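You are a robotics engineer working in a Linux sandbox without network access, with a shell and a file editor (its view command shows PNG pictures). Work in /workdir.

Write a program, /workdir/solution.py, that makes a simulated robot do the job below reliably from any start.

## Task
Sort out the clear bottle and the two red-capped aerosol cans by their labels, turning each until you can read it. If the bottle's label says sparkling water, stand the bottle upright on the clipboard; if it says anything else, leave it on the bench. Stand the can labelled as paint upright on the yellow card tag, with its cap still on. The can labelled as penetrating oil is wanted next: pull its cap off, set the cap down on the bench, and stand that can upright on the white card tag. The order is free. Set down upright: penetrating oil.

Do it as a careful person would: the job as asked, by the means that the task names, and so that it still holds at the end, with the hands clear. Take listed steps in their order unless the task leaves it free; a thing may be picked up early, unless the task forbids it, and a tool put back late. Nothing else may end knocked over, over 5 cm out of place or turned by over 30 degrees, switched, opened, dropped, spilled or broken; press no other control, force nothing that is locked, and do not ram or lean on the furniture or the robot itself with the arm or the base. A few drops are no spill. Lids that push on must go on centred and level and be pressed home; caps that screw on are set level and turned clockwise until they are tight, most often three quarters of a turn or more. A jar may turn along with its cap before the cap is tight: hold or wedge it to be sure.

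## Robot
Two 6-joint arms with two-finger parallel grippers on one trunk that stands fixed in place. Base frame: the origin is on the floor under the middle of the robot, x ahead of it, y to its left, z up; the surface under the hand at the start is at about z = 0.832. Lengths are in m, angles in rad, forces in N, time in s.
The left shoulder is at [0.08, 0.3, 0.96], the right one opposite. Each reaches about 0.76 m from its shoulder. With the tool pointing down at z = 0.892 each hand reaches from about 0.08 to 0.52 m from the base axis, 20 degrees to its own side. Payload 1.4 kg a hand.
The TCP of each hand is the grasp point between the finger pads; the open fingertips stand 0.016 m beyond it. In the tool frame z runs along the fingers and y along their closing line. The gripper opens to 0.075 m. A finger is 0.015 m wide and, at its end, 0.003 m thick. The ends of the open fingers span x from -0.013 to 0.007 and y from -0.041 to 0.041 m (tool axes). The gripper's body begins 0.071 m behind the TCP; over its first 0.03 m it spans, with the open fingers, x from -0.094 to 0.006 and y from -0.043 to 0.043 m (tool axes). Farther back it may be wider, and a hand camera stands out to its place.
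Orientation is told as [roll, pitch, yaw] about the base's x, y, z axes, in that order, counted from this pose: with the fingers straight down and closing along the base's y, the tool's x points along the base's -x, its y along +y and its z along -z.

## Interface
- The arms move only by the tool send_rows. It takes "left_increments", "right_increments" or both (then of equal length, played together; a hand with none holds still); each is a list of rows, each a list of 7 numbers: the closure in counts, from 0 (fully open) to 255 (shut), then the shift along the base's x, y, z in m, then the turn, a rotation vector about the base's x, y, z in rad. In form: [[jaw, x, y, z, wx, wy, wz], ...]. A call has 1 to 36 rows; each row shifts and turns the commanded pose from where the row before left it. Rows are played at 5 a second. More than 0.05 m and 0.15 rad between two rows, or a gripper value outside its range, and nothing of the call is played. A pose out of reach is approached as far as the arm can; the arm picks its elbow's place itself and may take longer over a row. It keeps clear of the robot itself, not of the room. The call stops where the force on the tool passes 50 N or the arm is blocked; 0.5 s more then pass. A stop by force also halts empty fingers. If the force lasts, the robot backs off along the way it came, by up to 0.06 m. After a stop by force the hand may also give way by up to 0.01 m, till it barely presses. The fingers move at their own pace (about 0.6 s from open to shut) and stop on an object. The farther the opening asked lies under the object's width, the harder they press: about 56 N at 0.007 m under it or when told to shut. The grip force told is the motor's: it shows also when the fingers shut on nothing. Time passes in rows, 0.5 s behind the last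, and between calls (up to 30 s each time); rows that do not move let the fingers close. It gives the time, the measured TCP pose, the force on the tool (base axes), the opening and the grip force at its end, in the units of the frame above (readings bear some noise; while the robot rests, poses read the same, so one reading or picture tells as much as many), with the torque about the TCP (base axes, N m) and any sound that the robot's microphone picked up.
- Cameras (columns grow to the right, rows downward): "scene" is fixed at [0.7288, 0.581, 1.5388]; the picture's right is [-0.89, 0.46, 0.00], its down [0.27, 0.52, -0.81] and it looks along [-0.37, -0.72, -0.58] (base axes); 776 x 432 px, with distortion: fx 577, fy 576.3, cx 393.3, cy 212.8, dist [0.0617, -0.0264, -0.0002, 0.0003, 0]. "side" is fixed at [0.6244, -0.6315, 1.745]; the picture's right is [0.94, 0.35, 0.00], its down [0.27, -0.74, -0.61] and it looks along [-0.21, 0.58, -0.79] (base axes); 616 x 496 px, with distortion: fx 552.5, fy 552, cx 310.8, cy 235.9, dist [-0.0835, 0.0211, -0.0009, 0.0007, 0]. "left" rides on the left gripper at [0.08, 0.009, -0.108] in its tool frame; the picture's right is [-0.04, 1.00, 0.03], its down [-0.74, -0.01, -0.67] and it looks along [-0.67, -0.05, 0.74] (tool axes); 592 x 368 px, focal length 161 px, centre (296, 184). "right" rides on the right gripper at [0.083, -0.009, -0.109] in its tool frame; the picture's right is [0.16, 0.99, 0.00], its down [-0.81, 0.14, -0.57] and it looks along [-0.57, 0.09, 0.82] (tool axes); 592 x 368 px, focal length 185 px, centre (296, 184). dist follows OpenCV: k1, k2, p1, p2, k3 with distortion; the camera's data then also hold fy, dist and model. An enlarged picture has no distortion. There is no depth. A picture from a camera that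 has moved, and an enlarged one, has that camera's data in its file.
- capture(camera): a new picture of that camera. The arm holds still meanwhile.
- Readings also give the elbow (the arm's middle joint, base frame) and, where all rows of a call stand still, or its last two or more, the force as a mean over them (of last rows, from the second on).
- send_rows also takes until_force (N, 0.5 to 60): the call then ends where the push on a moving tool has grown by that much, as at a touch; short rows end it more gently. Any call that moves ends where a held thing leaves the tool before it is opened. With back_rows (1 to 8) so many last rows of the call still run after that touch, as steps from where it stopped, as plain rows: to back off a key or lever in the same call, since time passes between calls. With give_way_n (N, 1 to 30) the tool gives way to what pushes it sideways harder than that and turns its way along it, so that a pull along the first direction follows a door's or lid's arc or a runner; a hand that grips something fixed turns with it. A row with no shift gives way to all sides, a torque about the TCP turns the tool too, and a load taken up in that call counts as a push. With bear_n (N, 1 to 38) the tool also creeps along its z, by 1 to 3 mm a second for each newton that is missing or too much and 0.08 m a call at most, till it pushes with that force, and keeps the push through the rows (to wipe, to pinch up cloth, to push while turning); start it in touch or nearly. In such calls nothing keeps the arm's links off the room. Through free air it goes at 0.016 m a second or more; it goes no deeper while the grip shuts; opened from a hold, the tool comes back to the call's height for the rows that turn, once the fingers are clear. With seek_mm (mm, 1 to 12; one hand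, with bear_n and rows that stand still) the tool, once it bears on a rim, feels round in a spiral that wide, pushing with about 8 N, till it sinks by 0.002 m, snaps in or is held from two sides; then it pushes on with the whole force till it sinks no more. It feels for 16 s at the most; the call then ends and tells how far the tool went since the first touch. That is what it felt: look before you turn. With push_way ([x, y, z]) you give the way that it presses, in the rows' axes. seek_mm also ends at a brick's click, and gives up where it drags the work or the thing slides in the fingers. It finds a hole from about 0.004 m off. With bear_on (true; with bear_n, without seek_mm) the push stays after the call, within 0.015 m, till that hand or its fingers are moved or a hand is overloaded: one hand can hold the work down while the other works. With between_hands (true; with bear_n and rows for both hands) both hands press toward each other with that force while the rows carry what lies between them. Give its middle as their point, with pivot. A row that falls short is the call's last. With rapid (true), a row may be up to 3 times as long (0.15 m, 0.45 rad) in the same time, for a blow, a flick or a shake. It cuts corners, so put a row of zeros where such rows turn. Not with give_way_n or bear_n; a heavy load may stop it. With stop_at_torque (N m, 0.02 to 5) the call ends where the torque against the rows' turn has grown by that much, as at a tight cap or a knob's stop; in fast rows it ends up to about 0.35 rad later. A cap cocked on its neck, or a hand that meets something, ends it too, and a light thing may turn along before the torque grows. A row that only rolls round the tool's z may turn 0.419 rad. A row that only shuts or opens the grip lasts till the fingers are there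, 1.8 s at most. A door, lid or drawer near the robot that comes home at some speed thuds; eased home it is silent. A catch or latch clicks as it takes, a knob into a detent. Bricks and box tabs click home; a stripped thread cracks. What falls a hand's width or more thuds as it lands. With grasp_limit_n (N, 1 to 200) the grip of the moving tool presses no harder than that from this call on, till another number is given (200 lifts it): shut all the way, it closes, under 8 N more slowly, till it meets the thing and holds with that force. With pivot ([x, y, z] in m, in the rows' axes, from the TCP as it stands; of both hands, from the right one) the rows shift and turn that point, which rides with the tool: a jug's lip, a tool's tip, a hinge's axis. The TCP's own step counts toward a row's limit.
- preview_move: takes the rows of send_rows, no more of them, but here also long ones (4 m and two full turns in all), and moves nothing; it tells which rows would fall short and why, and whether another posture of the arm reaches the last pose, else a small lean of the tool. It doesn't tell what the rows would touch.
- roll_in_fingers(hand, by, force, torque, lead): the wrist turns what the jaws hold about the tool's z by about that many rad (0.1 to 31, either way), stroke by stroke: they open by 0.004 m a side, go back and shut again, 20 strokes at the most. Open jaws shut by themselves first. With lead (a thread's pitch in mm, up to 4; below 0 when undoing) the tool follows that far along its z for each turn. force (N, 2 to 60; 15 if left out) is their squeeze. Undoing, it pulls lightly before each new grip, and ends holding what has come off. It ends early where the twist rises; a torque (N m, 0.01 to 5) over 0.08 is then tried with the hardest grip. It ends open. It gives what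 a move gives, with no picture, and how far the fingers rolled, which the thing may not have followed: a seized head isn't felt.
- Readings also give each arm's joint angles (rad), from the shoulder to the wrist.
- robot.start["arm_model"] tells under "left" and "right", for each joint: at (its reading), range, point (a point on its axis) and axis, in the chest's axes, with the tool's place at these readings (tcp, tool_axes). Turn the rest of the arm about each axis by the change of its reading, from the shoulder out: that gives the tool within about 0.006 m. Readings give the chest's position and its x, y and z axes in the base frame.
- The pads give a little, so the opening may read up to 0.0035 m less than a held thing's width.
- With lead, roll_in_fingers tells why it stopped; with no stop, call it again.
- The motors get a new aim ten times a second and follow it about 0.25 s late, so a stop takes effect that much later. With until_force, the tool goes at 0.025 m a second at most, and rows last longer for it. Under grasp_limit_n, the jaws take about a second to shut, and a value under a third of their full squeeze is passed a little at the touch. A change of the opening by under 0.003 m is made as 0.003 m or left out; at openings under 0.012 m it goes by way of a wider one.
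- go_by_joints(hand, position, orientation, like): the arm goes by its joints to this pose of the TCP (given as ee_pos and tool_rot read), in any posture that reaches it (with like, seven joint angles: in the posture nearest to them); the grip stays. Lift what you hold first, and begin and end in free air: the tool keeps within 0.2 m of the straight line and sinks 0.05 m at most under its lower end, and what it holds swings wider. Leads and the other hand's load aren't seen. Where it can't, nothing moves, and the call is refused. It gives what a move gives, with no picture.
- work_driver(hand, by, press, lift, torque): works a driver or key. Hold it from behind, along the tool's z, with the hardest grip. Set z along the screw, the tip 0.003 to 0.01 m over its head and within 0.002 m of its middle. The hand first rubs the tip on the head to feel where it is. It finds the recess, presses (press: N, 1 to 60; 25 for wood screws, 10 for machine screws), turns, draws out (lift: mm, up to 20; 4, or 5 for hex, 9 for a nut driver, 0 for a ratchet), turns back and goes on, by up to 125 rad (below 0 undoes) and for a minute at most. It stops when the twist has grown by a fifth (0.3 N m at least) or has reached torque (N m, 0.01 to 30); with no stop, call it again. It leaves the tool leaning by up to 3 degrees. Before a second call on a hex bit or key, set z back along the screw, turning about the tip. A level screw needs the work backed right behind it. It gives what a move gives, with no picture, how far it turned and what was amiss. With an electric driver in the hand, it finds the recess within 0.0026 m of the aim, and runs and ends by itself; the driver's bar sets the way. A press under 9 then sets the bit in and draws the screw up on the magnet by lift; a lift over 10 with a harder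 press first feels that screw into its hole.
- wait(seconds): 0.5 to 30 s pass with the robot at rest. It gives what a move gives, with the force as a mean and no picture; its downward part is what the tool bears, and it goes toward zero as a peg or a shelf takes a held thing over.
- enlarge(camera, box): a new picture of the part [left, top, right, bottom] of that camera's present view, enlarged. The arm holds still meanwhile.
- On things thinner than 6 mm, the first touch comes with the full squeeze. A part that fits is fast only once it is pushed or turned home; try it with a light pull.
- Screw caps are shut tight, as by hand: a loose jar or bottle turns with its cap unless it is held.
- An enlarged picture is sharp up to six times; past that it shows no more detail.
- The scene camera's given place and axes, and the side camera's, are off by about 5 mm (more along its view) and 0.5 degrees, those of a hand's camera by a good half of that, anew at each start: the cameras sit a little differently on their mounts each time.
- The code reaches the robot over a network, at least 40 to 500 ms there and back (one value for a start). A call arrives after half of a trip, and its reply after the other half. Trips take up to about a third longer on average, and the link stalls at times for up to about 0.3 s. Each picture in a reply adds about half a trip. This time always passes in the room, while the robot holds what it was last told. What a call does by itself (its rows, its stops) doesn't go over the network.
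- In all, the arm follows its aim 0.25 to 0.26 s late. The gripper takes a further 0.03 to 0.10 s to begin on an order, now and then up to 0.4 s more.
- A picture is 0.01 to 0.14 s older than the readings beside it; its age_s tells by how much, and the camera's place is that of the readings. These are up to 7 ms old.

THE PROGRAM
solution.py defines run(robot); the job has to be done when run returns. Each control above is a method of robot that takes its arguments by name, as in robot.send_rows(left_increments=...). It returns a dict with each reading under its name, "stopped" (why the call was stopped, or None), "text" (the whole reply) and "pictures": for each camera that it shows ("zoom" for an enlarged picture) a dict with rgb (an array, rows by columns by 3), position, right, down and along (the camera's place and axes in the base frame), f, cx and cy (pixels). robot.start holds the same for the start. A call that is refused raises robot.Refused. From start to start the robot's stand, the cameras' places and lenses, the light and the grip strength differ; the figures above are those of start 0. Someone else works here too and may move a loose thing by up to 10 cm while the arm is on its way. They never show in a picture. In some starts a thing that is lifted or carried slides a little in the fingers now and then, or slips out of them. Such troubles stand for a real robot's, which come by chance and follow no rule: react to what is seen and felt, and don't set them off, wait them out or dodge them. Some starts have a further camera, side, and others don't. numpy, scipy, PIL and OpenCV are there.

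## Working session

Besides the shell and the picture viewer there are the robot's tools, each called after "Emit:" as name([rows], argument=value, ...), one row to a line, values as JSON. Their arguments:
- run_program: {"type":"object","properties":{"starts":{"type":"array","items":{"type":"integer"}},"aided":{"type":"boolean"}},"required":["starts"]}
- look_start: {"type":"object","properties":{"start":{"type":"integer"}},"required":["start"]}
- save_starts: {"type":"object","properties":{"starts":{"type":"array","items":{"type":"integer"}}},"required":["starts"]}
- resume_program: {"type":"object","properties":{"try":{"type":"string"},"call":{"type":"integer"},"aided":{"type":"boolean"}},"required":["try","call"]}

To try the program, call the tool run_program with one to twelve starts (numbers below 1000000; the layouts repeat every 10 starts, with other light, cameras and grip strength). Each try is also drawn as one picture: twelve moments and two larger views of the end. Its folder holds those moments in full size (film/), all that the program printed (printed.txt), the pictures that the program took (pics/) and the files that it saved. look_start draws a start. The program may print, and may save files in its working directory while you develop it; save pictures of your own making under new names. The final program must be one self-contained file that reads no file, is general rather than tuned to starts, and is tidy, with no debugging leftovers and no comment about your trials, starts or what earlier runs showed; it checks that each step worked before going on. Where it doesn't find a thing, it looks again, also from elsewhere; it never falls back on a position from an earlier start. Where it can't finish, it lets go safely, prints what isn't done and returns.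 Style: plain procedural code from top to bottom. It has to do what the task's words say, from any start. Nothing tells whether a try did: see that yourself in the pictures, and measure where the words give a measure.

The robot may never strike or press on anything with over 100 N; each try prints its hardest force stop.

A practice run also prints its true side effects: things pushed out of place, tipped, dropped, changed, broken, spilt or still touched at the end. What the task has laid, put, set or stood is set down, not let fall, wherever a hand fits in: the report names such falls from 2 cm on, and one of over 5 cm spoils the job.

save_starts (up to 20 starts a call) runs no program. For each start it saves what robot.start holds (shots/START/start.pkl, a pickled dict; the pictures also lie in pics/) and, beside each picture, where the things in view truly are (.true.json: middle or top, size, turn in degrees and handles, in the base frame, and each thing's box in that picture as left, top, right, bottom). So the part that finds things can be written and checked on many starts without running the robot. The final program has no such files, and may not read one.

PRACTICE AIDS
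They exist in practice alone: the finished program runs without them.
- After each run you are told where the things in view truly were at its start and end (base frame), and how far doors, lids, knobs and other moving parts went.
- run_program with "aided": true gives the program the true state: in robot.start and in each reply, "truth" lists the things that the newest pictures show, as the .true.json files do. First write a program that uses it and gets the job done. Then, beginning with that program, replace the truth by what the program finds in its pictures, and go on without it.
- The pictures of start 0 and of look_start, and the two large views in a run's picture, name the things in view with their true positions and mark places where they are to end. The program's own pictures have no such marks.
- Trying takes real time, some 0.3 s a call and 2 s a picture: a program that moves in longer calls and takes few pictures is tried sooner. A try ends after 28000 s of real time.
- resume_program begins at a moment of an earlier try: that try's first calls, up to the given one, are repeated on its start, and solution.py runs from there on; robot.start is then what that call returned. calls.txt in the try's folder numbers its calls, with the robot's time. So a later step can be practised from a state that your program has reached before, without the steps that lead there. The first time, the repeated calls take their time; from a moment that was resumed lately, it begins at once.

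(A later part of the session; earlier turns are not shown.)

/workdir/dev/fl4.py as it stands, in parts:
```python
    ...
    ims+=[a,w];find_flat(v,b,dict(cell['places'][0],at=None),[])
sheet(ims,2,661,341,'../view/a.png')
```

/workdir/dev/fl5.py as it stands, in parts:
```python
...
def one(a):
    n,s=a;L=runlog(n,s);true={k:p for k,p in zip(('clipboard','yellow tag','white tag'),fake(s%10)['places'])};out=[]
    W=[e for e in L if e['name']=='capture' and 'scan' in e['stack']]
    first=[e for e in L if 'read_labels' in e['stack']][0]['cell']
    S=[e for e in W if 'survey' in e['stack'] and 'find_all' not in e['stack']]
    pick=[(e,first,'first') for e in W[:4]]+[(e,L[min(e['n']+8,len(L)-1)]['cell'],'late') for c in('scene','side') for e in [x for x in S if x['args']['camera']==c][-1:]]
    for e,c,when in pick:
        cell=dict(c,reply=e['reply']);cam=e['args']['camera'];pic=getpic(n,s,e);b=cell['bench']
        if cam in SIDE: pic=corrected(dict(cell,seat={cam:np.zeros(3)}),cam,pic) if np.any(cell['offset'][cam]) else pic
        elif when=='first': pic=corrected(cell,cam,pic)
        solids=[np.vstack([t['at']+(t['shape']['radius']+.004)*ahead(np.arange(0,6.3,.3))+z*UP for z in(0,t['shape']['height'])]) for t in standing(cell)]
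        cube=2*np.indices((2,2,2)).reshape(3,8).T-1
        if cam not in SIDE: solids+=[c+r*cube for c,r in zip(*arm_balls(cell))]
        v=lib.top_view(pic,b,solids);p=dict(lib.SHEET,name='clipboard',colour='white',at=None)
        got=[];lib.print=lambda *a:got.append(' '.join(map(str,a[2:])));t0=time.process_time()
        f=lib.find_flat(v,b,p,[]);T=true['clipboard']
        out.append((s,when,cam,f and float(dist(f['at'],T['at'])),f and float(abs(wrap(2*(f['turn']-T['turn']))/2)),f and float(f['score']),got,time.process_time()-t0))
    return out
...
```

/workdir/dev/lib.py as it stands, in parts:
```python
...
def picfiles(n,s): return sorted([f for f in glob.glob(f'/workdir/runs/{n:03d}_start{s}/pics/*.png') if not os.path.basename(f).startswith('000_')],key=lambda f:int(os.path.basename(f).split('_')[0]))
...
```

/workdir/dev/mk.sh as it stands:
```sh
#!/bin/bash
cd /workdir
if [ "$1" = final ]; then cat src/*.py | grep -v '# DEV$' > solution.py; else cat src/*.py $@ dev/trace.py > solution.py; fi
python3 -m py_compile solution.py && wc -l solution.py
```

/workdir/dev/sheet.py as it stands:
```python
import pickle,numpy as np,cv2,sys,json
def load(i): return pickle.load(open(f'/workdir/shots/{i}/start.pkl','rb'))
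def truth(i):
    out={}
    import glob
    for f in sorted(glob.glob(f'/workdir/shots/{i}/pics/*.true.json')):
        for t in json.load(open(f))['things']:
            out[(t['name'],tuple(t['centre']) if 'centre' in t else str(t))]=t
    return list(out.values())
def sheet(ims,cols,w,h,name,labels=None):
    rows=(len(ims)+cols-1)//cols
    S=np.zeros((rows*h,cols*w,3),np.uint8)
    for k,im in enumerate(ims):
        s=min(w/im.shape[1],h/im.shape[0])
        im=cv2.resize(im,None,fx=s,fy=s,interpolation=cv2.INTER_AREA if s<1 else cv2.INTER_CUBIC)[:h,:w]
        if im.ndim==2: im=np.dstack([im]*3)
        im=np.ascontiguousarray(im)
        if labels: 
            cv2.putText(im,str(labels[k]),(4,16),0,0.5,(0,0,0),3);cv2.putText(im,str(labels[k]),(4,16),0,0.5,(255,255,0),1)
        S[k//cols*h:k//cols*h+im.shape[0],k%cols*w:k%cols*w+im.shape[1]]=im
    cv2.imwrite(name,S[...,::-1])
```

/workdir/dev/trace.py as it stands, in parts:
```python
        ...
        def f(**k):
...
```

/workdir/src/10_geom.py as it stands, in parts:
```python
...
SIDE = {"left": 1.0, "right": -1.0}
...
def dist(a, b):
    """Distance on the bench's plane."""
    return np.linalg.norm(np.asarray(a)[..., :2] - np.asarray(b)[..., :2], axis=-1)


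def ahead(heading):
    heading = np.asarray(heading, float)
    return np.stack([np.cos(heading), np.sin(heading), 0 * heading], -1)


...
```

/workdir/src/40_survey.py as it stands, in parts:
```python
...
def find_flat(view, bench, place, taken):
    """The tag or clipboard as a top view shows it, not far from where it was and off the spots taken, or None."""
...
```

```bash
cd /workdir/dev; python3 - <<'E'
s=open('fl5.py').read()
s=s.replace("colour='white',at=None)","colour='white',at=None,settled=False)")
s=s.replace("        out.append((s,when,cam,","""        if cam=='scene' and when=='first':
            K={}
            for nm,base,col in(('clipboard',lib.SHEET,'white'),('white tag',lib.TAG,'white'),('yellow tag',lib.TAG,'yellow')):
                o=[q for q in cell['places'] if q['name']==nm][0]
                K[nm]=dict(base,name=nm,colour=col,settled=True,at=f['at'] if nm=='clipboard' else o['at'],turn=f['turn'] if nm=='clipboard' else o['turn'],size=f['size'] if nm=='clipboard' else 1.0)
        rng=np.random.default_rng(s);ex=[]
        for nm,k in K.items():
            tk=[o['at'] for o in K.values() if o is not k and o['colour']==k['colour']]
            for d in(0,rng.uniform(.04,.1)):
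                g=lib.find_flat(v,b,dict(k,at=k['at']+d*ahead(rng.uniform(0,6.3))),tk);ex.append((nm,d,g and float(dist(g['at'],k['at']))))
        EX=ex
        out.append((s,when,cam,""").replace("time.process_time()-t0))","time.process_time()-t0,EX))")
s+='''
for nm in('clipboard','white tag','yellow tag'):
    print(nm,'unmoved, jumps:',[(o[0],o[1],o[2],round(x[2]*1e3)) for o in O for x in o[8] if x[0]==nm and x[1]==0 and x[2] and x[2]>(.055 if o[2] in SIDE else .022)])
    M={}
    for o in O:
        for x in o[8]:
            if x[0]==nm and x[1] and o[1]=='first': M.setdefault(o[0],[]).append((o[2],x[2]))
    print('  moved: by scene',sum(m[0][1] is not None and m[0][1]<.02 for m in M.values()),'by fixed',sum(any(d is not None and d<.03 for c,d in m[:2]) for m in M.values()),'by any',sum(any(d is not None and d<.05 for c,d in m) for m in M.values()),'of',len(M),'wrong',[(s,c,round(d*1e3)) for s,m in M.items() for c,d in m if d and d>(.06 if c in SIDE else .03)])
'''
open('fl5.py','w').write(s)
E
time python3 fl5.py
```

```text
first scene 80 / 80 err mm med 9 worst [(87, 'scene', 31, 0, 2.56), (87, 'scene', 30, 0, 2.56), (70, 'scene', 19, 0, 2.99), (77, 'side', 17, 1, 2.75), (86, 'scene', 16, 0, 3.02), (86, 'side', 16, 0, 3.04), (74, 'scene', 15, 0, 2.69), (67, 'scene', 14, 1, 3.04)] score q [2.35, 2.59, 2.82]
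first left 71 / 80 err mm med 24 worst [(58, 'left', 61, 3, 2.29), (53, 'right', 55, 2, 2.9), (81, 'right', 50, 4, 2.5), (78, 'left', 48, 3, 2.28), (71, 'right', 47, 4, 2.78), (61, 'right', 47, 4, 2.85), (88, 'left', 46, 3, 2.42), (77, 'left', 46, 3, 2.53)] score q [2.08, 2.38, 2.79]
late scene 62 / 62 err mm med 9 worst [(87, 'scene', 33, 0, 2.7), (87, 'scene', 33, 0, 2.7), (87, 'side', 20, 0, 2.69), (70, 'scene', 19, 0, 2.65), (86, 'scene', 16, 0, 2.84), (86, 'side', 16, 0, 3.04), (74, 'scene', 16, 0, 2.55), (66, 'scene', 14, 0, 2.79)] score q [2.09, 2.45, 2.64]
cpu 2.295412347454955
clipboard unmoved, jumps: [(58, 'first', 'left', 55)]
  moved: by scene 39 by fixed 39 by any 39 of 39 wrong []
white tag unmoved, jumps: []
  moved: by scene 34 by fixed 37 by any 39 of 39 wrong []
yellow tag unmoved, jumps: []
  moved: by scene 39 by fixed 39 by any 39 of 39 wrong []
real	4m33.809s
user	8m32.516s
sys	0m9.006s
```

```bash
cd /workdir; dev/mk.sh final; awk 'length>120 {print FILENAME": "FNR}' solution.py; grep -nE "DEV|HOOK|truth|open\(" solution.py; cp solution.py dev/final_v2.py
```

```text
1394 solution.py
```

Emit:
run_program(starts=[3100,3211,3322,3433,3544,3655,3766,3877,3988,4099])

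```text
start 3100: the program ran to its end; ended at 374 s after 314 calls; force stops 0; side effects: none; picture: runs/022_start3100/film.png
truly, at the start (base frame, m): water bottle middle [0.52, 0.176, 0.938], turned -7.0 degrees; clipboard middle [0.483, -0.344, 0.841], turned 66.0 degrees; spray can middle [0.524, 0.061, 0.921], turned -169.0 degrees; bundle tag middle [0.618, -0.116, 0.832], turned 84.0 degrees; penetrating oil can middle [0.451, -0.095, 0.912], turned 6.0 degrees; bundle tag middle [0.403, 0.038, 0.832], turned 84.0 degrees; thin straight rod middle [0.593, 0.346, 0.835], turned 5.0 degrees; lid middle [0.52, 0.176, 1.042], turned -7.0 degrees; lid middle [0.451, -0.095, 0.984], turned 6.0 degrees; vacuum flask middle [0.299, -0.529, 0.958], turned -131.0 degrees; rusty thin straight rod middle [0.654, 0.294, 0.835], turned -6.0 degrees; rusty thin straight rod inner bend middle [0.644, 0.198, 0.835], turned to -0.0 degrees (shut 0.0, open 50.0); rusty thin straight rod middle bend middle [0.642, 0.186, 0.835], turned to -0.0 degrees (shut 0.0, open 50.0); thin straight rod leg middle [0.611, 0.129, 0.835], turned to 0.0 degrees (shut 0.0, open 50.0); rusty thin straight rod outer bend middle [0.641, 0.174, 0.835], turned to -0.0 degrees (shut 0.0, open 50.0); lid middle [0.524, 0.061, 1.004], turned -169.0 degrees
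truly, at the end (base frame, m): water bottle middle [0.486, -0.341, 0.942], turned -17.0 degrees; clipboard middle [0.483, -0.344, 0.841], turned 66.0 degrees; spray can middle [0.615, -0.117, 0.922], turned 128.0 degrees; bundle tag middle [0.618, -0.116, 0.832], turned 84.0 degrees; penetrating oil can middle [0.399, 0.039, 0.913], turned 6.0 degrees; bundle tag middle [0.403, 0.039, 0.832], turned 85.0 degrees; lid middle [0.486, -0.341, 1.046], turned -17.0 degrees; flask cup middle [0.299, -0.529, 1.064], turned -131.0 degrees; vacuum flask middle [0.299, -0.529, 0.958], turned -131.0 degrees; lid middle [0.513, 0.179, 0.854], turned 31.0 degrees; lid middle [0.615, -0.117, 1.005], turned 128.0 degrees
truly, parts that move: rusty thin straight rod inner bend turns from 0 (shut) to 50 (open) degrees: -0 at the start, -0 to -0 on the way, -0 at the end; rusty thin straight rod middle bend turns from 0 (shut) to 50 (open) degrees: -0 at the start, -0 to -0 on the way, -0 at the end; thin straight rod leg turns from 0 (shut) to 50 (open) degrees: 0 at the start, 0 to 0 on the way, 0 at the end; rusty thin straight rod outer bend turns from 0 (shut) to 50 (open) degrees: -0 at the start, -0 to -0 on the way, -0 at the end; rusty thin straight rod leg turns from 0 (shut) to 50 (open) degrees: -0 at the start, -0 to -0 on the way, -0 at the end; thin straight rod leg turns from 0 (shut) to 50 (open) degrees: 0 at the start, 0 to 0 on the way, 0 at the end; thin straight rod leg turns from 0 (shut) to 50 (open) degrees: 0 at the start, 0 to 0 on the way, 0 at the end; thin straight rod outer bend turns from 0 (shut) to 50 (open) degrees: 0 at the start, 0 to 0 on the way, 0 at the end

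start 3211: the program ran to its end; ended at 329 s after 298 calls; force stops 0; side effects: none; picture: runs/022_start3211/film.png
truly, at the start (base frame, m): water bottle middle [0.426, -0.074, 0.943], turned -16.0 degrees; clipboard middle [0.477, -0.328, 0.846], turned 96.0 degrees; spray can middle [0.49, 0.081, 0.926], turned 170.0 degrees; bundle tag middle [0.603, -0.07, 0.837], turned 90.0 degrees; penetrating oil can middle [0.487, 0.26, 0.918], turned -11.0 degrees; bundle tag middle [0.373, 0.061, 0.837], turned 90.0 degrees; lid middle [0.487, 0.26, 0.99], turned -11.0 degrees; thin straight rod middle [0.562, 0.333, 0.84], turned -2.0 degrees; thin straight rod inner bend middle [0.559, 0.236, 0.84], turned to 0.0 degrees (shut 0.0, open 50.0); thin straight rod middle bend middle [0.558, 0.224, 0.84], turned to 0.0 degrees (shut 0.0, open 50.0); thin straight rod outer bend middle [0.558, 0.212, 0.84], turned to 0.0 degrees (shut 0.0, open 50.0); lid middle [0.426, -0.074, 1.047], turned -16.0 degrees; rusty thin straight rod middle [0.597, 0.341, 0.84], turned 0.0 degrees; rusty thin straight rod inner bend middle [0.597, 0.244, 0.84], turned to -0.0 degrees (shut 0.0, open 50.0); rusty thin straight rod middle bend middle [0.597, 0.232, 0.84], turned to -0.0 degrees (shut 0.0, open 50.0); rusty thin straight rod outer bend middle [0.597, 0.22, 0.84], turned to -0.0 degrees (shut 0.0, open 50.0)
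truly, at the end (base frame, m): water bottle middle [0.489, -0.323, 0.947], turned -100.0 degrees; clipboard middle [0.477, -0.328, 0.846], turned 96.0 degrees; spray can middle [0.609, -0.081, 0.927], turned 170.0 degrees; bundle tag middle [0.603, -0.07, 0.837], turned 90.0 degrees; penetrating oil can middle [0.375, 0.058, 0.919], turned -12.0 degrees; bundle tag middle [0.374, 0.062, 0.837], turned 90.0 degrees; lid middle [0.489, -0.323, 1.051], turned -100.0 degrees; lid middle [0.475, 0.273, 0.86], turned 48.0 degrees; lid middle [0.609, -0.081, 1.011], turned 170.0 degrees; thin straight rod inner bend middle [0.559, 0.236, 0.84], turned to 0.0 degrees (shut 0.0, open 50.0); thin straight rod middle bend middle [0.558, 0.224, 0.84], turned to 0.0 degrees (shut 0.0, open 50.0); thin straight rod outer bend middle [0.558, 0.212, 0.84], turned to 0.0 degrees (shut 0.0, open 50.0); thin straight rod middle [0.562, 0.333, 0.84], turned -2.0 degrees
truly, parts that move: thin straight rod inner bend turns from 0 (shut) to 50 (open) degrees: 0 at the start, 0 to 0 on the way, 0 at the end; thin straight rod middle bend turns from 0 (shut) to 50 (open) degrees: 0 at the start, 0 to 0 on the way, 0 at the end; thin straight rod outer bend turns from 0 (shut) to 50 (open) degrees: 0 at the start, 0 to 0 on the way, 0 at the end; rusty thin straight rod inner bend turns from 0 (shut) to 50 (open) degrees: -0 at the start, -0 to -0 on the way, -0 at the end; rusty thin straight rod middle bend turns from 0 (shut) to 50 (open) degrees: -0 at the start, -0 to -0 on the way, -0 at the end; rusty thin straight rod outer bend turns from 0 (shut) to 50 (open) degrees: -0 at the start, -0 to -0 on the way, -0 at the end; thin straight rod leg turns from 0 (shut) to 50 (open) degrees: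 0 at the start, 0 to 0 on the way, 0 at the end; rusty thin straight rod leg turns from 0 (shut) to 50 (open) degrees: -0 at the start, -0 to -0 on the way, -0 at the end

start 3322: the program ran to its end; ended at 310 s after 293 calls; force stops 0; side effects: none; picture: runs/022_start3322/film.png
truly, at the start (base frame, m): water bottle middle [0.475, -0.022, 0.948], turned 20.0 degrees; clipboard middle [0.526, -0.255, 0.85], turned 80.0 degrees; spray can middle [0.548, 0.194, 0.931], turned 175.0 degrees; bundle tag middle [0.653, 0.013, 0.842], turned 92.0 degrees; penetrating oil can middle [0.505, 0.336, 0.922], turned 1.0 degrees; bundle tag middle [0.418, 0.134, 0.842], turned 92.0 degrees; lid middle [0.505, 0.336, 0.994], turned 1.0 degrees; lid middle [0.548, 0.194, 1.014], turned 175.0 degrees; thin straight rod leg middle [0.603, 0.21, 0.844], turned to 0.0 degrees (shut 0.0, open 50.0); thin straight rod middle [0.594, 0.428, 0.844], turned 2.0 degrees; lid middle [0.475, -0.022, 1.051], turned 20.0 degrees; rusty thin straight rod leg middle [0.638, 0.206, 0.844], turned to -0.0 degrees (shut 0.0, open 50.0); rusty thin straight rod middle [0.629, 0.423, 0.844], turned 2.0 degrees; thin straight rod middle [0.665, 0.419, 0.844], turned 2.0 degrees; thin straight rod leg middle [0.673, 0.201, 0.844], turned to 0.0 degrees (shut 0.0, open 50.0)
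truly, at the end (base frame, m): water bottle middle [0.533, -0.255, 0.952], turned 20.0 degrees; clipboard middle [0.526, -0.255, 0.85], turned 80.0 degrees; spray can middle [0.656, 0.012, 0.932], turned 175.0 degrees; bundle tag middle [0.653, 0.013, 0.842], turned 92.0 degrees; penetrating oil can middle [0.421, 0.129, 0.923], turned -50.0 degrees; bundle tag middle [0.418, 0.134, 0.842], turned 92.0 degrees; lid middle [0.533, -0.255, 1.055], turned 20.0 degrees; lid middle [0.498, 0.337, 0.864], turned 25.0 degrees
truly, parts that move: thin straight rod leg turns from 0 (shut) to 50 (open) degrees: 0 at the start, 0 to 0 on the way, 0 at the end; rusty thin straight rod leg turns from 0 (shut) to 50 (open) degrees: -0 at the start, -0 to -0 on the way, -0 at the end; thin straight rod leg turns from 0 (shut) to 50 (open) degrees: 0 at the start, 0 to 0 on the way, 0 at the end; thin straight rod leg turns from 0 (shut) to 50 (open) degrees: 0 at the start, 0 to 0 on the way, 0 at the end; thin straight rod outer bend turns from 0 (shut) to 50 (open) degrees: 0 at the start, 0 to 0 on the way, 0 at the end; thin straight rod middle bend turns from 0 (shut) to 50 (open) degrees: 0 at the start, 0 to 0 on the way, 0 at the end; rusty thin straight rod outer bend turns from 0 (shut) to 50 (open) degrees: -0 at the start, -0 to -0 on the way, -0 at the end; thin straight rod inner bend turns from 0 (shut) to 50 (open) degrees: 0 at the start, 0 to 0 on the way, 0 at the end

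start 3433: the program ran to its end; ended at 321 s after 301 calls; force stops 0; side effects: none; picture: runs/022_start3433/film.png
truly, at the start (base frame, m): water bottle middle [0.487, -0.087, 0.933], turned 14.0 degrees; clipboard middle [0.557, -0.308, 0.837], turned 86.0 degrees; spray can middle [0.575, 0.108, 0.916], turned -160.0 degrees; bundle tag middle [0.677, -0.039, 0.827], turned 92.0 degrees; penetrating oil can middle [0.517, 0.249, 0.908], turned -7.0 degrees; bundle tag middle [0.442, 0.081, 0.827], turned 92.0 degrees; lid middle [0.517, 0.249, 0.98], turned -7.0 degrees; thin straight rod outer bend middle [0.565, 0.256, 0.83], turned to 0.0 degrees (shut 0.0, open 50.0); thin straight rod middle bend middle [0.568, 0.268, 0.83], turned to 0.0 degrees (shut 0.0, open 50.0); thin straight rod inner bend middle [0.571, 0.279, 0.83], turned to 0.0 degrees (shut 0.0, open 50.0); lid middle [0.487, -0.087, 1.037], turned 14.0 degrees; thin straight rod leg middle [0.545, 0.161, 0.83], turned to 0.0 degrees (shut 0.0, open 50.0); thin straight rod middle [0.592, 0.374, 0.83], turned -12.0 degrees; vacuum flask middle [0.565, -0.557, 0.953], turned 1.0 degrees; lid middle [0.575, 0.108, 1.0], turned -160.0 degrees; flask cup middle [0.565, -0.557, 1.059], turned 1.0 degrees
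truly, at the end (base frame, m): water bottle middle [0.563, -0.307, 0.938], turned 14.0 degrees; clipboard middle [0.557, -0.308, 0.837], turned 86.0 degrees; spray can middle [0.685, -0.038, 0.917], turned -160.0 degrees; bundle tag middle [0.677, -0.039, 0.827], turned 93.0 degrees; penetrating oil can middle [0.44, 0.078, 0.909], turned -27.0 degrees; bundle tag middle [0.442, 0.081, 0.827], turned 92.0 degrees; lid middle [0.563, -0.307, 1.041], turned 14.0 degrees; lid middle [0.512, 0.251, 0.85], turned 23.0 degrees; thin straight rod leg middle [0.545, 0.161, 0.83], turned to 0.0 degrees (shut 0.0, open 50.0); thin straight rod outer bend middle [0.565, 0.256, 0.83], turned to 0.0 degrees (shut 0.0, open 50.0); flask cup middle [0.565, -0.557, 1.059], turned 1.0 degrees; thin straight rod middle bend middle [0.568, 0.268, 0.83], turned to 0.0 degrees (shut 0.0, open 50.0); thin straight rod inner bend middle [0.571, 0.279, 0.83], turned to 0.0 degrees (shut 0.0, open 50.0)
truly, parts that move: thin straight rod outer bend turns from 0 (shut) to 50 (open) degrees: 0 at the start, 0 to 0 on the way, 0 at the end; thin straight rod middle bend turns from 0 (shut) to 50 (open) degrees: 0 at the start, 0 to 0 on the way, 0 at the end; thin straight rod inner bend turns from 0 (shut) to 50 (open) degrees: 0 at the start, 0 to 0 on the way, 0 at the end; thin straight rod leg turns from 0 (shut) to 50 (open) degrees: 0 at the start, 0 to 0 on the way, 0 at the end; thin straight rod leg turns from 0 (shut) to 50 (open) degrees: 0 at the start, 0 to 0 on the way, 0 at the end; rusty thin straight rod leg turns from 0 (shut) to 50 (open) degrees: -0 at the start, -0 to -0 on the way, -0 at the end; thin straight rod leg turns from 0 (shut) to 50 (open) degrees: 0 at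 the start, 0 to 0 on the way, 0 at the end; thin straight rod outer bend turns from 0 (shut) to 50 (open) degrees: 0 at the start, 0 to 0 on the way, 0 at the end

start 3544: the program ran to its end; ended at 376 s after 350 calls; force stops 0; side effects: none; picture: runs/022_start3544/film.png
truly, at the start (base frame, m): water bottle middle [0.52, 0.322, 0.934], turned 9.0 degrees; clipboard middle [0.544, -0.244, 0.836], turned 77.0 degrees; spray can middle [0.525, 0.16, 0.917], turned 172.0 degrees; bundle tag middle [0.662, -0.002, 0.828], turned 94.0 degrees; penetrating oil can middle [0.5, -0.053, 0.908], turned -2.0 degrees; bundle tag middle [0.424, 0.114, 0.828], turned 94.0 degrees; lid middle [0.52, 0.322, 1.037], turned 9.0 degrees; thin straight rod inner bend middle [0.568, 0.374, 0.83], turned to -0.0 degrees (shut 0.0, open 50.0); lid middle [0.5, -0.053, 0.98], turned -2.0 degrees; lid middle [0.525, 0.16, 1.0], turned 172.0 degrees; thin straight rod leg middle [0.585, 0.254, 0.83], turned to 0.0 degrees (shut 0.0, open 50.0); thin straight rod middle [0.554, 0.47, 0.83], turned 8.0 degrees; rusty thin straight rod middle [0.593, 0.437, 0.83], turned 6.0 degrees; rusty thin straight rod leg middle [0.615, 0.22, 0.83], turned to -0.0 degrees (shut 0.0, open 50.0); thin straight rod middle [0.69, 0.407, 0.83], turned 0.0 degrees; thin straight rod leg middle [0.692, 0.189, 0.83], turned to -0.0 degrees (shut 0.0, open 50.0)
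truly, at the end (base frame, m): water bottle middle [0.543, -0.247, 0.938], turned 26.0 degrees; clipboard middle [0.544, -0.244, 0.836], turned 77.0 degrees; spray can middle [0.665, -0.002, 0.918], turned 143.0 degrees; bundle tag middle [0.669, -0.007, 0.828], turned 94.0 degrees; penetrating oil can middle [0.421, 0.115, 0.909], turned -1.0 degrees; bundle tag middle [0.424, 0.114, 0.828], turned 94.0 degrees; lid middle [0.543, -0.247, 1.041], turned 26.0 degrees; lid middle [0.505, 0.315, 0.85], turned 60.0 degrees
truly, parts that move: thin straight rod inner bend turns from 0 (shut) to 50 (open) degrees: -0 at the start, -0 to -0 on the way, -0 at the end; thin straight rod leg turns from 0 (shut) to 50 (open) degrees: 0 at the start, 0 to 0 on the way, 0 at the end; rusty thin straight rod leg turns from 0 (shut) to 50 (open) degrees: -0 at the start, -0 to -0 on the way, -0 at the end; thin straight rod leg turns from 0 (shut) to 50 (open) degrees: -0 at the start, -0 to -0 on the way, -0 at the end; thin straight rod leg turns from 0 (shut) to 50 (open) degrees: 0 at the start, 0 to 0 on the way, 0 at the end; thin straight rod outer bend turns from 0 (shut) to 50 (open) degrees: 0 at the start, 0 to 0 on the way, 0 at the end; rusty thin straight rod outer bend turns from 0 (shut) to 50 (open) degrees: -0 at the start, -0 to -0 on the way, -0 at the end; rusty thin straight rod middle bend turns from 0 (shut) to 50 (open) degrees: -0 at the start, -0 to -0 on the way, -0 at the end

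start 3655: the program ran to its end; ended at 1288 s after 1090 calls; force stops 0; side effects: lubricant can/cap on the floor; picture: runs/022_start3655/film.png
truly, at the start (base frame, m): water bottle middle [0.444, -0.048, 0.938], turned -5.0 degrees; clipboard middle [0.482, -0.255, 0.84], turned 87.0 degrees; spray can middle [0.497, 0.143, 0.921], turned -166.0 degrees; bundle tag middle [0.605, 0.004, 0.832], turned 93.0 degrees; penetrating oil can middle [0.468, 0.295, 0.912], turned -12.0 degrees; bundle tag middle [0.369, 0.123, 0.832], turned 93.0 degrees; lid middle [0.468, 0.295, 0.984], turned -12.0 degrees; thin straight rod inner bend middle [0.532, 0.309, 0.835], turned to -0.0 degrees (shut 0.0, open 50.0); thin straight rod middle bend middle [0.534, 0.297, 0.835], turned to -0.0 degrees (shut 0.0, open 50.0); thin straight rod outer bend middle [0.535, 0.286, 0.835], turned to 0.0 degrees (shut 0.0, open 50.0); thin straight rod middle [0.519, 0.405, 0.835], turned 8.0 degrees; vacuum flask middle [0.436, 0.514, 0.958], turned 96.0 degrees; thin straight rod leg middle [0.549, 0.189, 0.835], turned to 0.0 degrees (shut 0.0, open 50.0); rusty thin straight rod middle [0.56, 0.403, 0.835], turned 6.0 degrees; lid middle [0.497, 0.142, 1.004], turned -166.0 degrees; lid middle [0.444, -0.048, 1.042], turned -5.0 degrees
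truly, at the end (base frame, m): water bottle middle [0.49, -0.259, 0.942], turned -7.0 degrees; clipboard middle [0.482, -0.255, 0.84], turned 87.0 degrees; spray can middle [0.607, -0.001, 0.922], turned -167.0 degrees; bundle tag middle [0.605, 0.004, 0.832], turned 93.0 degrees; penetrating oil can middle [0.392, 0.325, 0.912], turned 0.0 degrees; bundle tag middle [0.369, 0.123, 0.832], turned 93.0 degrees; lid middle [0.49, -0.259, 1.045], turned -7.0 degrees; flask cup middle [0.436, 0.514, 1.064], turned 96.0 degrees; vacuum flask middle [0.436, 0.514, 0.958], turned 96.0 degrees; thin straight rod inner bend middle [0.532, 0.309, 0.835], turned to -0.0 degrees (shut 0.0, open 50.0); thin straight rod middle bend middle [0.534, 0.297, 0.835], turned to -0.0 degrees (shut 0.0, open 50.0); thin straight rod outer bend middle [0.535, 0.286, 0.835], turned to 0.0 degrees (shut 0.0, open 50.0); thin straight rod middle [0.519, 0.405, 0.835], turned 8.0 degrees; thin straight rod leg middle [0.549, 0.189, 0.835], turned to 0.0 degrees (shut 0.0, open 50.0); rusty thin straight rod inner bend middle [0.57, 0.306, 0.835], turned to -0.0 degrees (shut 0.0, open 50.0); rusty thin straight rod middle bend middle [0.571, 0.294, 0.835], turned to -0.0 degrees (shut 0.0, open 50.0)
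truly, parts that move: thin straight rod inner bend turns from 0 (shut) to 50 (open) degrees: -0 at the start, -0 to -0 on the way, -0 at the end; thin straight rod middle bend turns from 0 (shut) to 50 (open) degrees: -0 at the start, -0 to -0 on the way, -0 at the end; thin straight rod outer bend turns from 0 (shut) to 50 (open) degrees: 0 at the start, 0 to 0 on the way, 0 at the end; thin straight rod leg turns from 0 (shut) to 50 (open) degrees: 0 at the start, 0 to 0 on the way, 0 at the end; rusty thin straight rod middle bend turns from 0 (shut) to 50 (open) degrees: -0 at the start, -0 to -0 on the way, -0 at the end; rusty thin straight rod inner bend turns from 0 (shut) to 50 (open) degrees: -0 at the start, -0 to -0 on the way, -0 at the end; rusty thin straight rod outer bend turns from 0 (shut) to 50 (open) degrees: -0 at the start, -0 to -0 on the way, -0 at the end; rusty thin straight rod leg turns from 0 (shut) to 50 (open) degrees: -0 at the start, -0 to -0 on the way, -0 at the end
Trouble: the other can isn't seen standing
Trouble: the other can isn't seen standing
Trouble: the other can isn't seen standing
Trouble: the other can isn't seen standing
Trouble: the other can isn't seen standing
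Trouble: the other can isn't seen standing
Trouble: the oil can isn't seen standing
Trouble: the oil can isn't seen standing
Trouble: the oil can isn't seen standing
Trouble: the oil can isn't seen standing
Trouble: the oil can isn't seen standing
Trouble: the oil can isn't seen standing
Not done: the oil can's cap isn't off.
Trouble: the other can isn't seen standing
Trouble: the other can isn't seen standing
Trouble: the other can isn't seen standing
Trouble: the other can isn't seen standing
Trouble: the other can isn't seen standing
Trouble: the other can isn't seen standing
Not done: not every container is seen standing in its place.
Not done: the penetrating oil isn't on the white tag

start 3766: the program ran to its end; ended at 365 s after 377 calls; force stops 0; side effects: none; picture: runs/022_start3766/film.png
truly, at the start (base frame, m): water bottle middle [0.484, 0.292, 0.948], turned 20.0 degrees; clipboard middle [0.549, -0.243, 0.851], turned 105.0 degrees; spray can middle [0.514, 0.17, 0.931], turned -180.0 degrees; bundle tag middle [0.654, 0.017, 0.842], turned 96.0 degrees; penetrating oil can middle [0.481, -0.037, 0.922], turned -8.0 degrees; bundle tag middle [0.412, 0.123, 0.842], turned 96.0 degrees; lid middle [0.484, 0.292, 1.052], turned 20.0 degrees; thin straight rod inner bend middle [0.58, 0.331, 0.845], turned to 0.0 degrees (shut 0.0, open 50.0); thin straight rod middle bend middle [0.581, 0.319, 0.845], turned to 0.0 degrees (shut 0.0, open 50.0); thin straight rod outer bend middle [0.582, 0.308, 0.845], turned to 0.0 degrees (shut 0.0, open 50.0); lid middle [0.514, 0.17, 1.014], turned -180.0 degrees; thin straight rod middle [0.57, 0.428, 0.845], turned 6.0 degrees; vacuum flask middle [0.317, 0.591, 0.968], turned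 -6.0 degrees; lid middle [0.481, -0.037, 0.994], turned -8.0 degrees; thin straight rod leg middle [0.592, 0.211, 0.845], turned to 0.0 degrees (shut 0.0, open 50.0); rusty thin straight rod inner bend middle [0.615, 0.329, 0.845], turned to -0.0 degrees (shut 0.0, open 50.0)
truly, at the end (base frame, m): water bottle middle [0.557, -0.239, 0.952], turned 9.0 degrees; clipboard middle [0.549, -0.243, 0.851], turned 105.0 degrees; spray can middle [0.659, 0.015, 0.932], turned 126.0 degrees; bundle tag middle [0.653, 0.016, 0.842], turned 97.0 degrees; penetrating oil can middle [0.417, 0.135, 0.923], turned -7.0 degrees; bundle tag middle [0.412, 0.123, 0.842], turned 95.0 degrees; lid middle [0.557, -0.239, 1.056], turned 9.0 degrees; flask cup middle [0.317, 0.591, 1.074], turned -6.0 degrees; lid middle [0.478, 0.294, 0.864], turned 48.0 degrees; vacuum flask middle [0.317, 0.591, 0.968], turned -6.0 degrees; thin straight rod outer bend middle [0.582, 0.308, 0.845], turned to 0.0 degrees (shut 0.0, open 50.0); thin straight rod middle bend middle [0.581, 0.319, 0.845], turned to 0.0 degrees (shut 0.0, open 50.0); thin straight rod inner bend middle [0.58, 0.331, 0.845], turned to 0.0 degrees (shut 0.0, open 50.0)
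truly, parts that move: thin straight rod inner bend turns from 0 (shut) to 50 (open) degrees: 0 at the start, 0 to 0 on the way, 0 at the end; thin straight rod middle bend turns from 0 (shut) to 50 (open) degrees: 0 at the start, 0 to 0 on the way, 0 at the end; thin straight rod outer bend turns from 0 (shut) to 50 (open) degrees: 0 at the start, 0 to 0 on the way, 0 at the end; thin straight rod leg turns from 0 (shut) to 50 (open) degrees: 0 at the start, 0 to 0 on the way, 0 at the end; rusty thin straight rod inner bend turns from 0 (shut) to 50 (open) degrees: -0 at the start, -0 to -0 on the way, -0 at the end; thin straight rod leg turns from 0 (shut) to 50 (open) degrees: 0 at the start, 0 to 0 on the way, 0 at the end; rusty thin straight rod leg turns from 0 (shut) to 50 (open) degrees: -0 at the start, -0 to -0 on the way, -0 at the end; thin straight rod leg turns from 0 (shut) to 50 (open) degrees: 0 at the start, 0 to 0 on the way, 0 at the end

start 3877: the program ran to its end; ended at 488 s after 363 calls; force stops 0; side effects: none; picture: runs/022_start3877/film.png
truly, at the start (base frame, m): water bottle middle [0.451, -0.083, 0.945], turned 8.0 degrees; clipboard middle [0.471, -0.329, 0.848], turned 80.0 degrees; spray can middle [0.502, 0.062, 0.928], turned -175.0 degrees; bundle tag middle [0.609, -0.08, 0.839], turned 87.0 degrees; penetrating oil can middle [0.513, 0.243, 0.919], turned 10.0 degrees; bundle tag middle [0.385, 0.061, 0.839], turned 87.0 degrees; lid middle [0.513, 0.243, 0.991], turned 10.0 degrees; lid middle [0.451, -0.083, 1.048], turned 8.0 degrees; thin straight rod inner bend middle [0.581, 0.242, 0.841], turned to 0.0 degrees (shut 0.0, open 50.0); thin straight rod middle [0.586, 0.339, 0.841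], turned -3.0 degrees; thin straight rod middle bend middle [0.581, 0.23, 0.841], turned to 0.0 degrees (shut 0.0, open 50.0); thin straight rod outer bend middle [0.58, 0.218, 0.841], turned to 0.0 degrees (shut 0.0, open 50.0); rusty thin straight rod middle [0.62, 0.332, 0.841], turned -3.0 degrees; rusty thin straight rod inner bend middle [0.616, 0.235, 0.841], turned to -0.0 degrees (shut 0.0, open 50.0); rusty thin straight rod middle bend middle [0.615, 0.223, 0.841], turned to -0.0 degrees (shut 0.0, open 50.0); rusty thin straight rod outer bend middle [0.615, 0.211, 0.841], turned to -0.0 degrees (shut 0.0, open 50.0)
truly, at the end (base frame, m): water bottle middle [0.47, -0.32, 0.949], turned 13.0 degrees; clipboard middle [0.471, -0.329, 0.848], turned 80.0 degrees; spray can middle [0.606, -0.085, 0.929], turned -174.0 degrees; bundle tag middle [0.609, -0.08, 0.839], turned 87.0 degrees; penetrating oil can middle [0.385, 0.064, 0.92], turned -8.0 degrees; bundle tag middle [0.385, 0.061, 0.839], turned 87.0 degrees; lid middle [0.47, -0.32, 1.053], turned 13.0 degrees; lid middle [0.511, 0.238, 0.861], turned 47.0 degrees; lid middle [0.606, -0.085, 1.012], turned -174.0 degrees; thin straight rod inner bend middle [0.581, 0.242, 0.841], turned to 0.0 degrees (shut 0.0, open 50.0); thin straight rod middle bend middle [0.581, 0.23, 0.841], turned to 0.0 degrees (shut 0.0, open 50.0); thin straight rod outer bend middle [0.58, 0.218, 0.841], turned to 0.0 degrees (shut 0.0, open 50.0); thin straight rod middle [0.586, 0.339, 0.841], turned -3.0 degrees
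truly, parts that move: thin straight rod inner bend turns from 0 (shut) to 50 (open) degrees: 0 at the start, 0 to 0 on the way, 0 at the end; thin straight rod middle bend turns from 0 (shut) to 50 (open) degrees: 0 at the start, 0 to 0 on the way, 0 at the end; thin straight rod outer bend turns from 0 (shut) to 50 (open) degrees: 0 at the start, 0 to 0 on the way, 0 at the end; rusty thin straight rod inner bend turns from 0 (shut) to 50 (open) degrees: -0 at the start, -0 to -0 on the way, -0 at the end; rusty thin straight rod middle bend turns from 0 (shut) to 50 (open) degrees: -0 at the start, -0 to -0 on the way, -0 at the end; rusty thin straight rod outer bend turns from 0 (shut) to 50 (open) degrees: -0 at the start, -0 to -0 on the way, -0 at the end; thin straight rod leg turns from 0 (shut) to 50 (open) degrees: 0 at the start, 0 to 0 on the way, 0 at the end; rusty thin straight rod leg turns from 0 (shut) to 50 (open) degrees: -0 at the start, -0 to -0 on the way, -0 at the end

start 3988: the program ran to its end; ended at 424 s after 276 calls; force stops 0; side effects: none; picture: runs/022_start3988/film.png
truly, at the start (base frame, m): water bottle middle [0.533, 0.205, 0.934], turned 22.0 degrees; clipboard middle [0.57, -0.204, 0.836], turned 100.0 degrees; spray can middle [0.505, 0.017, 0.917], turned -174.0 degrees; bundle tag middle [0.671, 0.075, 0.828], turned 95.0 degrees; penetrating oil can middle [0.507, 0.365, 0.908], turned 25.0 degrees; bundle tag middle [0.43, 0.183, 0.828], turned 95.0 degrees; lid middle [0.507, 0.365, 0.98], turned 25.0 degrees; lid middle [0.533, 0.205, 1.038], turned 22.0 degrees; thin straight rod middle [0.559, 0.472, 0.831], turned 15.0 degrees; thin straight rod leg middle [0.617, 0.262, 0.831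], turned to 0.0 degrees (shut 0.0, open 50.0); rusty thin straight rod inner bend middle [0.635, 0.387, 0.831], turned to -0.0 degrees (shut 0.0, open 50.0); rusty thin straight rod leg middle [0.646, 0.266, 0.831], turned to -0.0 degrees (shut 0.0, open 50.0); lid middle [0.505, 0.017, 1.0], turned -174.0 degrees; rusty thin straight rod middle [0.625, 0.483, 0.831], turned 5.0 degrees; thin straight rod leg middle [0.691, 0.245, 0.831], turned to 0.0 degrees (shut 0.0, open 50.0); thin straight rod middle [0.668, 0.462, 0.831], turned 6.0 degrees
truly, at the end (base frame, m): water bottle middle [0.579, -0.197, 0.938], turned -9.0 degrees; clipboard middle [0.57, -0.204, 0.836], turned 100.0 degrees; spray can middle [0.672, 0.073, 0.918], turned -175.0 degrees; bundle tag middle [0.671, 0.075, 0.828], turned 95.0 degrees; penetrating oil can middle [0.435, 0.182, 0.909], turned -45.0 degrees; bundle tag middle [0.43, 0.183, 0.828], turned 95.0 degrees; lid middle [0.579, -0.197, 1.041], turned -9.0 degrees; lid middle [0.498, 0.363, 0.85], turned 32.0 degrees
truly, parts that move: thin straight rod leg turns from 0 (shut) to 50 (open) degrees: 0 at the start, 0 to 0 on the way, 0 at the end; rusty thin straight rod inner bend turns from 0 (shut) to 50 (open) degrees: -0 at the start, -0 to -0 on the way, -0 at the end; rusty thin straight rod leg turns from 0 (shut) to 50 (open) degrees: -0 at the start, -0 to -0 on the way, -0 at the end; thin straight rod leg turns from 0 (shut) to 50 (open) degrees: 0 at the start, 0 to 0 on the way, 0 at the end; thin straight rod leg turns from 0 (shut) to 50 (open) degrees: 0 at the start, 0 to 0 on the way, 0 at the end; thin straight rod outer bend turns from 0 (shut) to 50 (open) degrees: 0 at the start, 0 to 0 on the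 way, 0 at the end; thin straight rod middle bend turns from 0 (shut) to 50 (open) degrees: 0 at the start, 0 to 0 on the way, 0 at the end; thin straight rod inner bend turns from 0 (shut) to 50 (open) degrees: -0 at the start, -0 to -0 on the way, -0 at the end

start 4099: the program ran to its end; ended at 373 s after 312 calls; force stops 0; side effects: none; picture: runs/022_start4099/film.png
truly, at the start (base frame, m): water bottle middle [0.474, -0.048, 0.93], turned 0.0 degrees; clipboard middle [0.551, -0.245, 0.832], turned 115.0 degrees; spray can middle [0.536, 0.16, 0.913], turned -167.0 degrees; bundle tag middle [0.653, 0.001, 0.824], turned 97.0 degrees; penetrating oil can middle [0.479, 0.281, 0.904], turned 18.0 degrees; bundle tag middle [0.41, 0.104, 0.824], turned 97.0 degrees; lid middle [0.479, 0.281, 0.977], turned 18.0 degrees; vacuum flask middle [0.444, 0.46, 0.95], turned 179.0 degrees; thin straight rod middle [0.55, 0.394, 0.827], turned 11.0 degrees; thin straight rod inner bend middle [0.569, 0.299, 0.827], turned to 0.0 degrees (shut 0.0, open 50.0); thin straight rod middle bend middle [0.571, 0.287, 0.827], turned to 0.0 degrees (shut 0.0, open 50.0); flask cup middle [0.444, 0.46, 1.056], turned 179.0 degrees; thin straight rod outer bend middle [0.573, 0.275, 0.827], turned to 0.0 degrees (shut 0.0, open 50.0); lid middle [0.536, 0.16, 0.997], turned -167.0 degrees; lid middle [0.474, -0.048, 1.034], turned 0.0 degrees; rusty thin straight rod inner bend middle [0.609, 0.313, 0.827], turned to -0.0 degrees (shut 0.0, open 50.0)
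truly, at the end (base frame, m): water bottle middle [0.562, -0.245, 0.934], turned -30.0 degrees; clipboard middle [0.551, -0.245, 0.832], turned 115.0 degrees; spray can middle [0.655, -0.001, 0.914], turned -166.0 degrees; bundle tag middle [0.653, 0.001, 0.824], turned 97.0 degrees; penetrating oil can middle [0.409, 0.101, 0.905], turned -22.0 degrees; bundle tag middle [0.41, 0.104, 0.824], turned 97.0 degrees; flask cup middle [0.444, 0.46, 1.056], turned 179.0 degrees; lid middle [0.562, -0.245, 1.038], turned -30.0 degrees; vacuum flask middle [0.444, 0.46, 0.95], turned 179.0 degrees; lid middle [0.468, 0.279, 0.846], turned 42.0 degrees; thin straight rod inner bend middle [0.569, 0.299, 0.827], turned to 0.0 degrees (shut 0.0, open 50.0); thin straight rod middle bend middle [0.571, 0.287, 0.827], turned to 0.0 degrees (shut 0.0, open 50.0); thin straight rod outer bend middle [0.573, 0.275, 0.827], turned to 0.0 degrees (shut 0.0, open 50.0); thin straight rod middle [0.55, 0.394, 0.827], turned 11.0 degrees
truly, parts that move: thin straight rod inner bend turns from 0 (shut) to 50 (open) degrees: 0 at the start, 0 to 0 on the way, 0 at the end; thin straight rod middle bend turns from 0 (shut) to 50 (open) degrees: 0 at the start, 0 to 0 on the way, 0 at the end; thin straight rod outer bend turns from 0 (shut) to 50 (open) degrees: 0 at the start, 0 to 0 on the way, 0 at the end; rusty thin straight rod inner bend turns from 0 (shut) to 50 (open) degrees: -0 at the start, -0 to -0 on the way, -0 at the end; thin straight rod leg turns from 0 (shut) to 50 (open) degrees: 0 at the start, 0 to 0 on the way, 0 at the end; rusty thin straight rod leg turns from 0 (shut) to 50 (open) degrees: -0 at the start, -0 to -0 on the way, -0 at the end; thin straight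 rod leg turns from 0 (shut) to 50 (open) degrees: 0 at the start, 0 to 0 on the way, 0 at the end; thin straight rod leg turns from 0 (shut) to 50 (open) degrees: 0 at the start, 0 to 0 on the way, 0 at the end
```

View /workdir/runs/022_start3655/film.png

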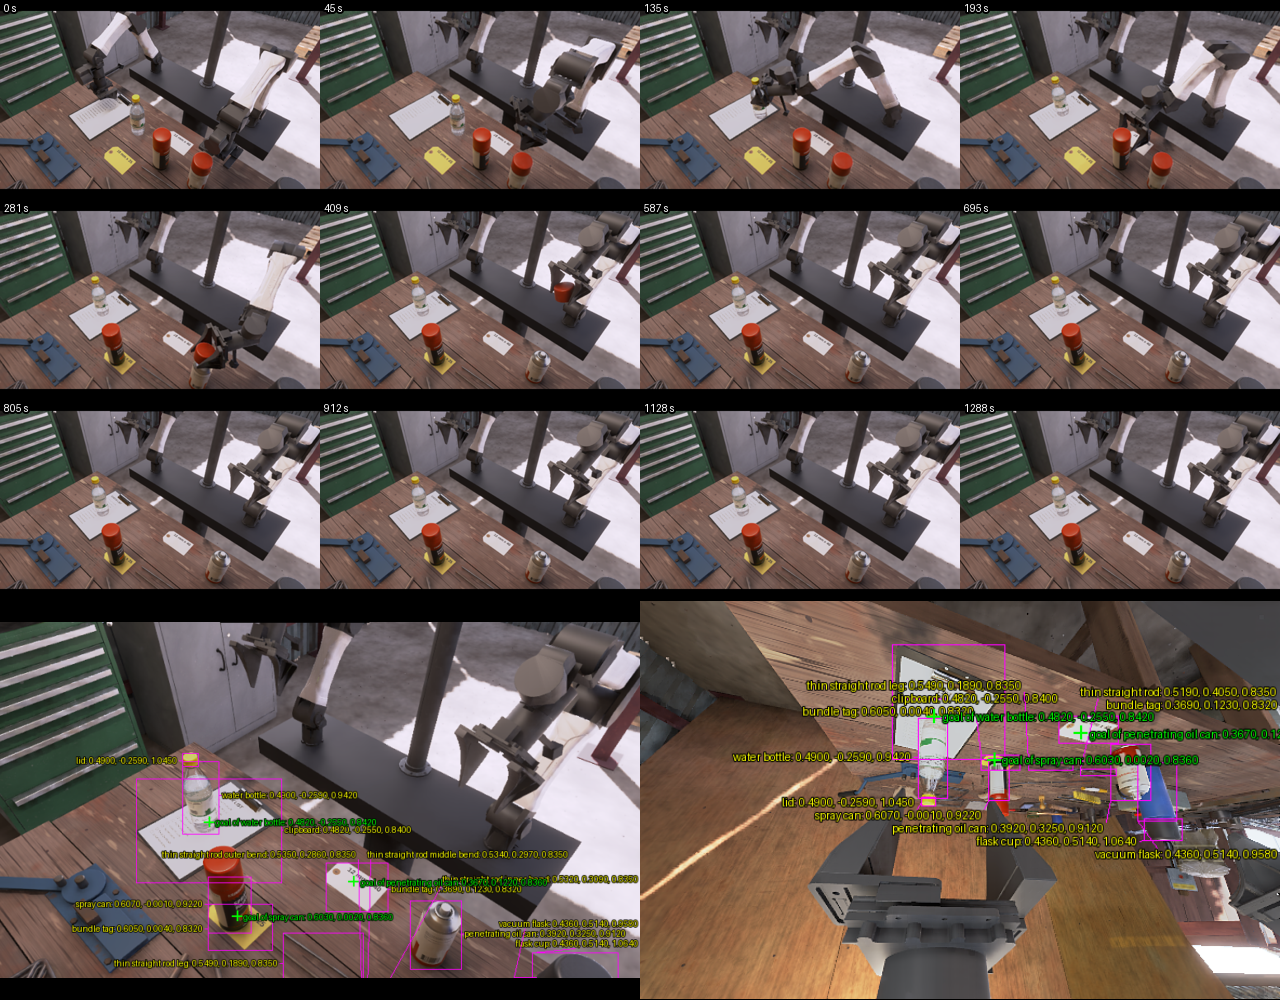

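```bash
cd /workdir/runs/022_start3655; ls; ls pics/*_scene.png | head -30 | tr '\n' ' '; echo; sed -n '1,3p;150,230p' calls.txt | cut -c1-110 | awk '{printf "%s | ", $0} NR%2==0 {print ""}'
```

```text
calls.txt
film
film.png
pics
printed.txt
solution.py
pics/000_scene.png pics/008_scene.png pics/055_scene.png pics/062_scene.png pics/069_scene.png pics/1039_scene.png pics/1087_scene.png pics/120_scene.png pics/127_scene.png pics/133_scene.png pics/176_scene.png pics/182_scene.png pics/188_scene.png pics/218_scene.png pics/274_scene.png pics/332_scene.png pics/390_scene.png pics/448_scene.png pics/502_scene.png pics/552_scene.png pics/601_scene.png pics/650_scene.png pics/699_scene.png pics/748_scene.png pics/797_scene.png pics/846_scene.png pics/895_scene.png pics/943_scene.png pics/991_scene.png 
1 2.6 s send_rows | 2 4.3 s send_rows | 
3 4.7 s capture | 150 233.2 s send_rows | 
151 236.6 s send_rows | 152 237.0 s capture | 
153 237.6 s enlarge | 154 238.3 s enlarge | 
155 239.1 s enlarge | 156 239.8 s enlarge | 
157 244.8 s send_rows | 158 245.2 s capture | 
159 245.9 s enlarge | 160 246.6 s enlarge | 
161 247.4 s enlarge | 162 248.1 s enlarge | 
163 252.2 s send_rows | 164 252.6 s capture | 
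165 253.3 s enlarge | 166 254.0 s enlarge | 
167 254.7 s enlarge | 168 255.5 s enlarge | 
169 256.9 s enlarge | 170 259.4 s send_rows | 
171 259.8 s enlarge | 172 261.9 s send_rows | 
173 262.3 s enlarge | 174 264.4 s send_rows | 
175 266.4 s send_rows | 176 266.9 s capture | 
177 268.6 s send_rows | 178 269.9 s send_rows | 
179 271.2 s send_rows | 180 272.6 s send_rows | 
181 274.2 s send_rows | 182 274.6 s capture | 
183 276.8 s send_rows | 184 277.2 s capture | 
185 279.3 s send_rows | 186 280.7 s send_rows | 
187 281.9 s send_rows | 188 283.8 s send_rows | 
189 286.6 s send_rows | 190 289.0 s send_rows | 
191 291.3 s send_rows | 192 291.8 s capture | 
193 292.4 s enlarge | 194 293.1 s enlarge | 
195 293.9 s enlarge | 196 294.6 s enlarge | 
197 296.1 s capture | 198 296.7 s enlarge | 
199 297.4 s enlarge | 200 298.2 s enlarge | 
201 298.9 s enlarge | 202 300.2 s capture | 
203 300.8 s enlarge | 204 301.6 s enlarge | 
205 302.4 s enlarge | 206 303.1 s enlarge | 
207 304.0 s enlarge | 208 304.8 s enlarge | 
209 305.6 s enlarge | 210 306.3 s enlarge | 
211 307.7 s capture | 212 308.3 s enlarge | 
213 309.0 s enlarge | 214 309.9 s enlarge | 
215 310.7 s enlarge | 216 314.2 s send_rows | 
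217 314.7 s capture | 218 315.4 s enlarge | 
219 316.3 s enlarge | 220 317.1 s enlarge | 
221 317.9 s enlarge | 222 318.8 s enlarge | 
223 322.3 s send_rows | 224 325.1 s send_rows | 
225 325.5 s capture | 226 326.1 s enlarge | 
227 327.0 s enlarge | 228 327.8 s enlarge | 
229 328.6 s enlarge | 230 332.1 s send_rows | 
```

```bash
cd /workdir/dev; python3 - <<'E'
from lib import *
F=picfiles(22,3655);calls=[l.split() for l in open('../runs/022_start3655/calls.txt')]
P=[int(c[0]) for c in calls if c[-1] in('capture','enlarge')]
ims=[]
for k in (164,169,171,173,176,182,184,192,202):
    f=F[P.index(k)];print(k,os.path.basename(f));ims.append(cv2.imread(f)[...,::-1].copy())
fl=sorted(glob.glob('../runs/022_start3655/film/*'));print([os.path.basename(f) for f in fl])
ims+=[cv2.imread(fl[4])[...,::-1][200:,380:700].copy(),cv2.imread(fl[5])[...,::-1][100:300,460:720].copy()]
sheet(ims,3,500,340,'../view/a.png')
E
```

```text
164 188_scene.png
169 193_zoom.png
171 195_zoom.png
173 197_zoom.png
176 201_left.png
182 207_left.png
184 209_left.png
192 218_scene.png
202 228_left.png
['00_0s.png', '01_45s.png', '02_135s.png', '03_193s.png', '04_281s.png', '05_409s.png', '06_587s.png', '07_695s.png', '08_805s.png', '09_912s.png', '10_1128s.png', '11_1288s.png']
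```

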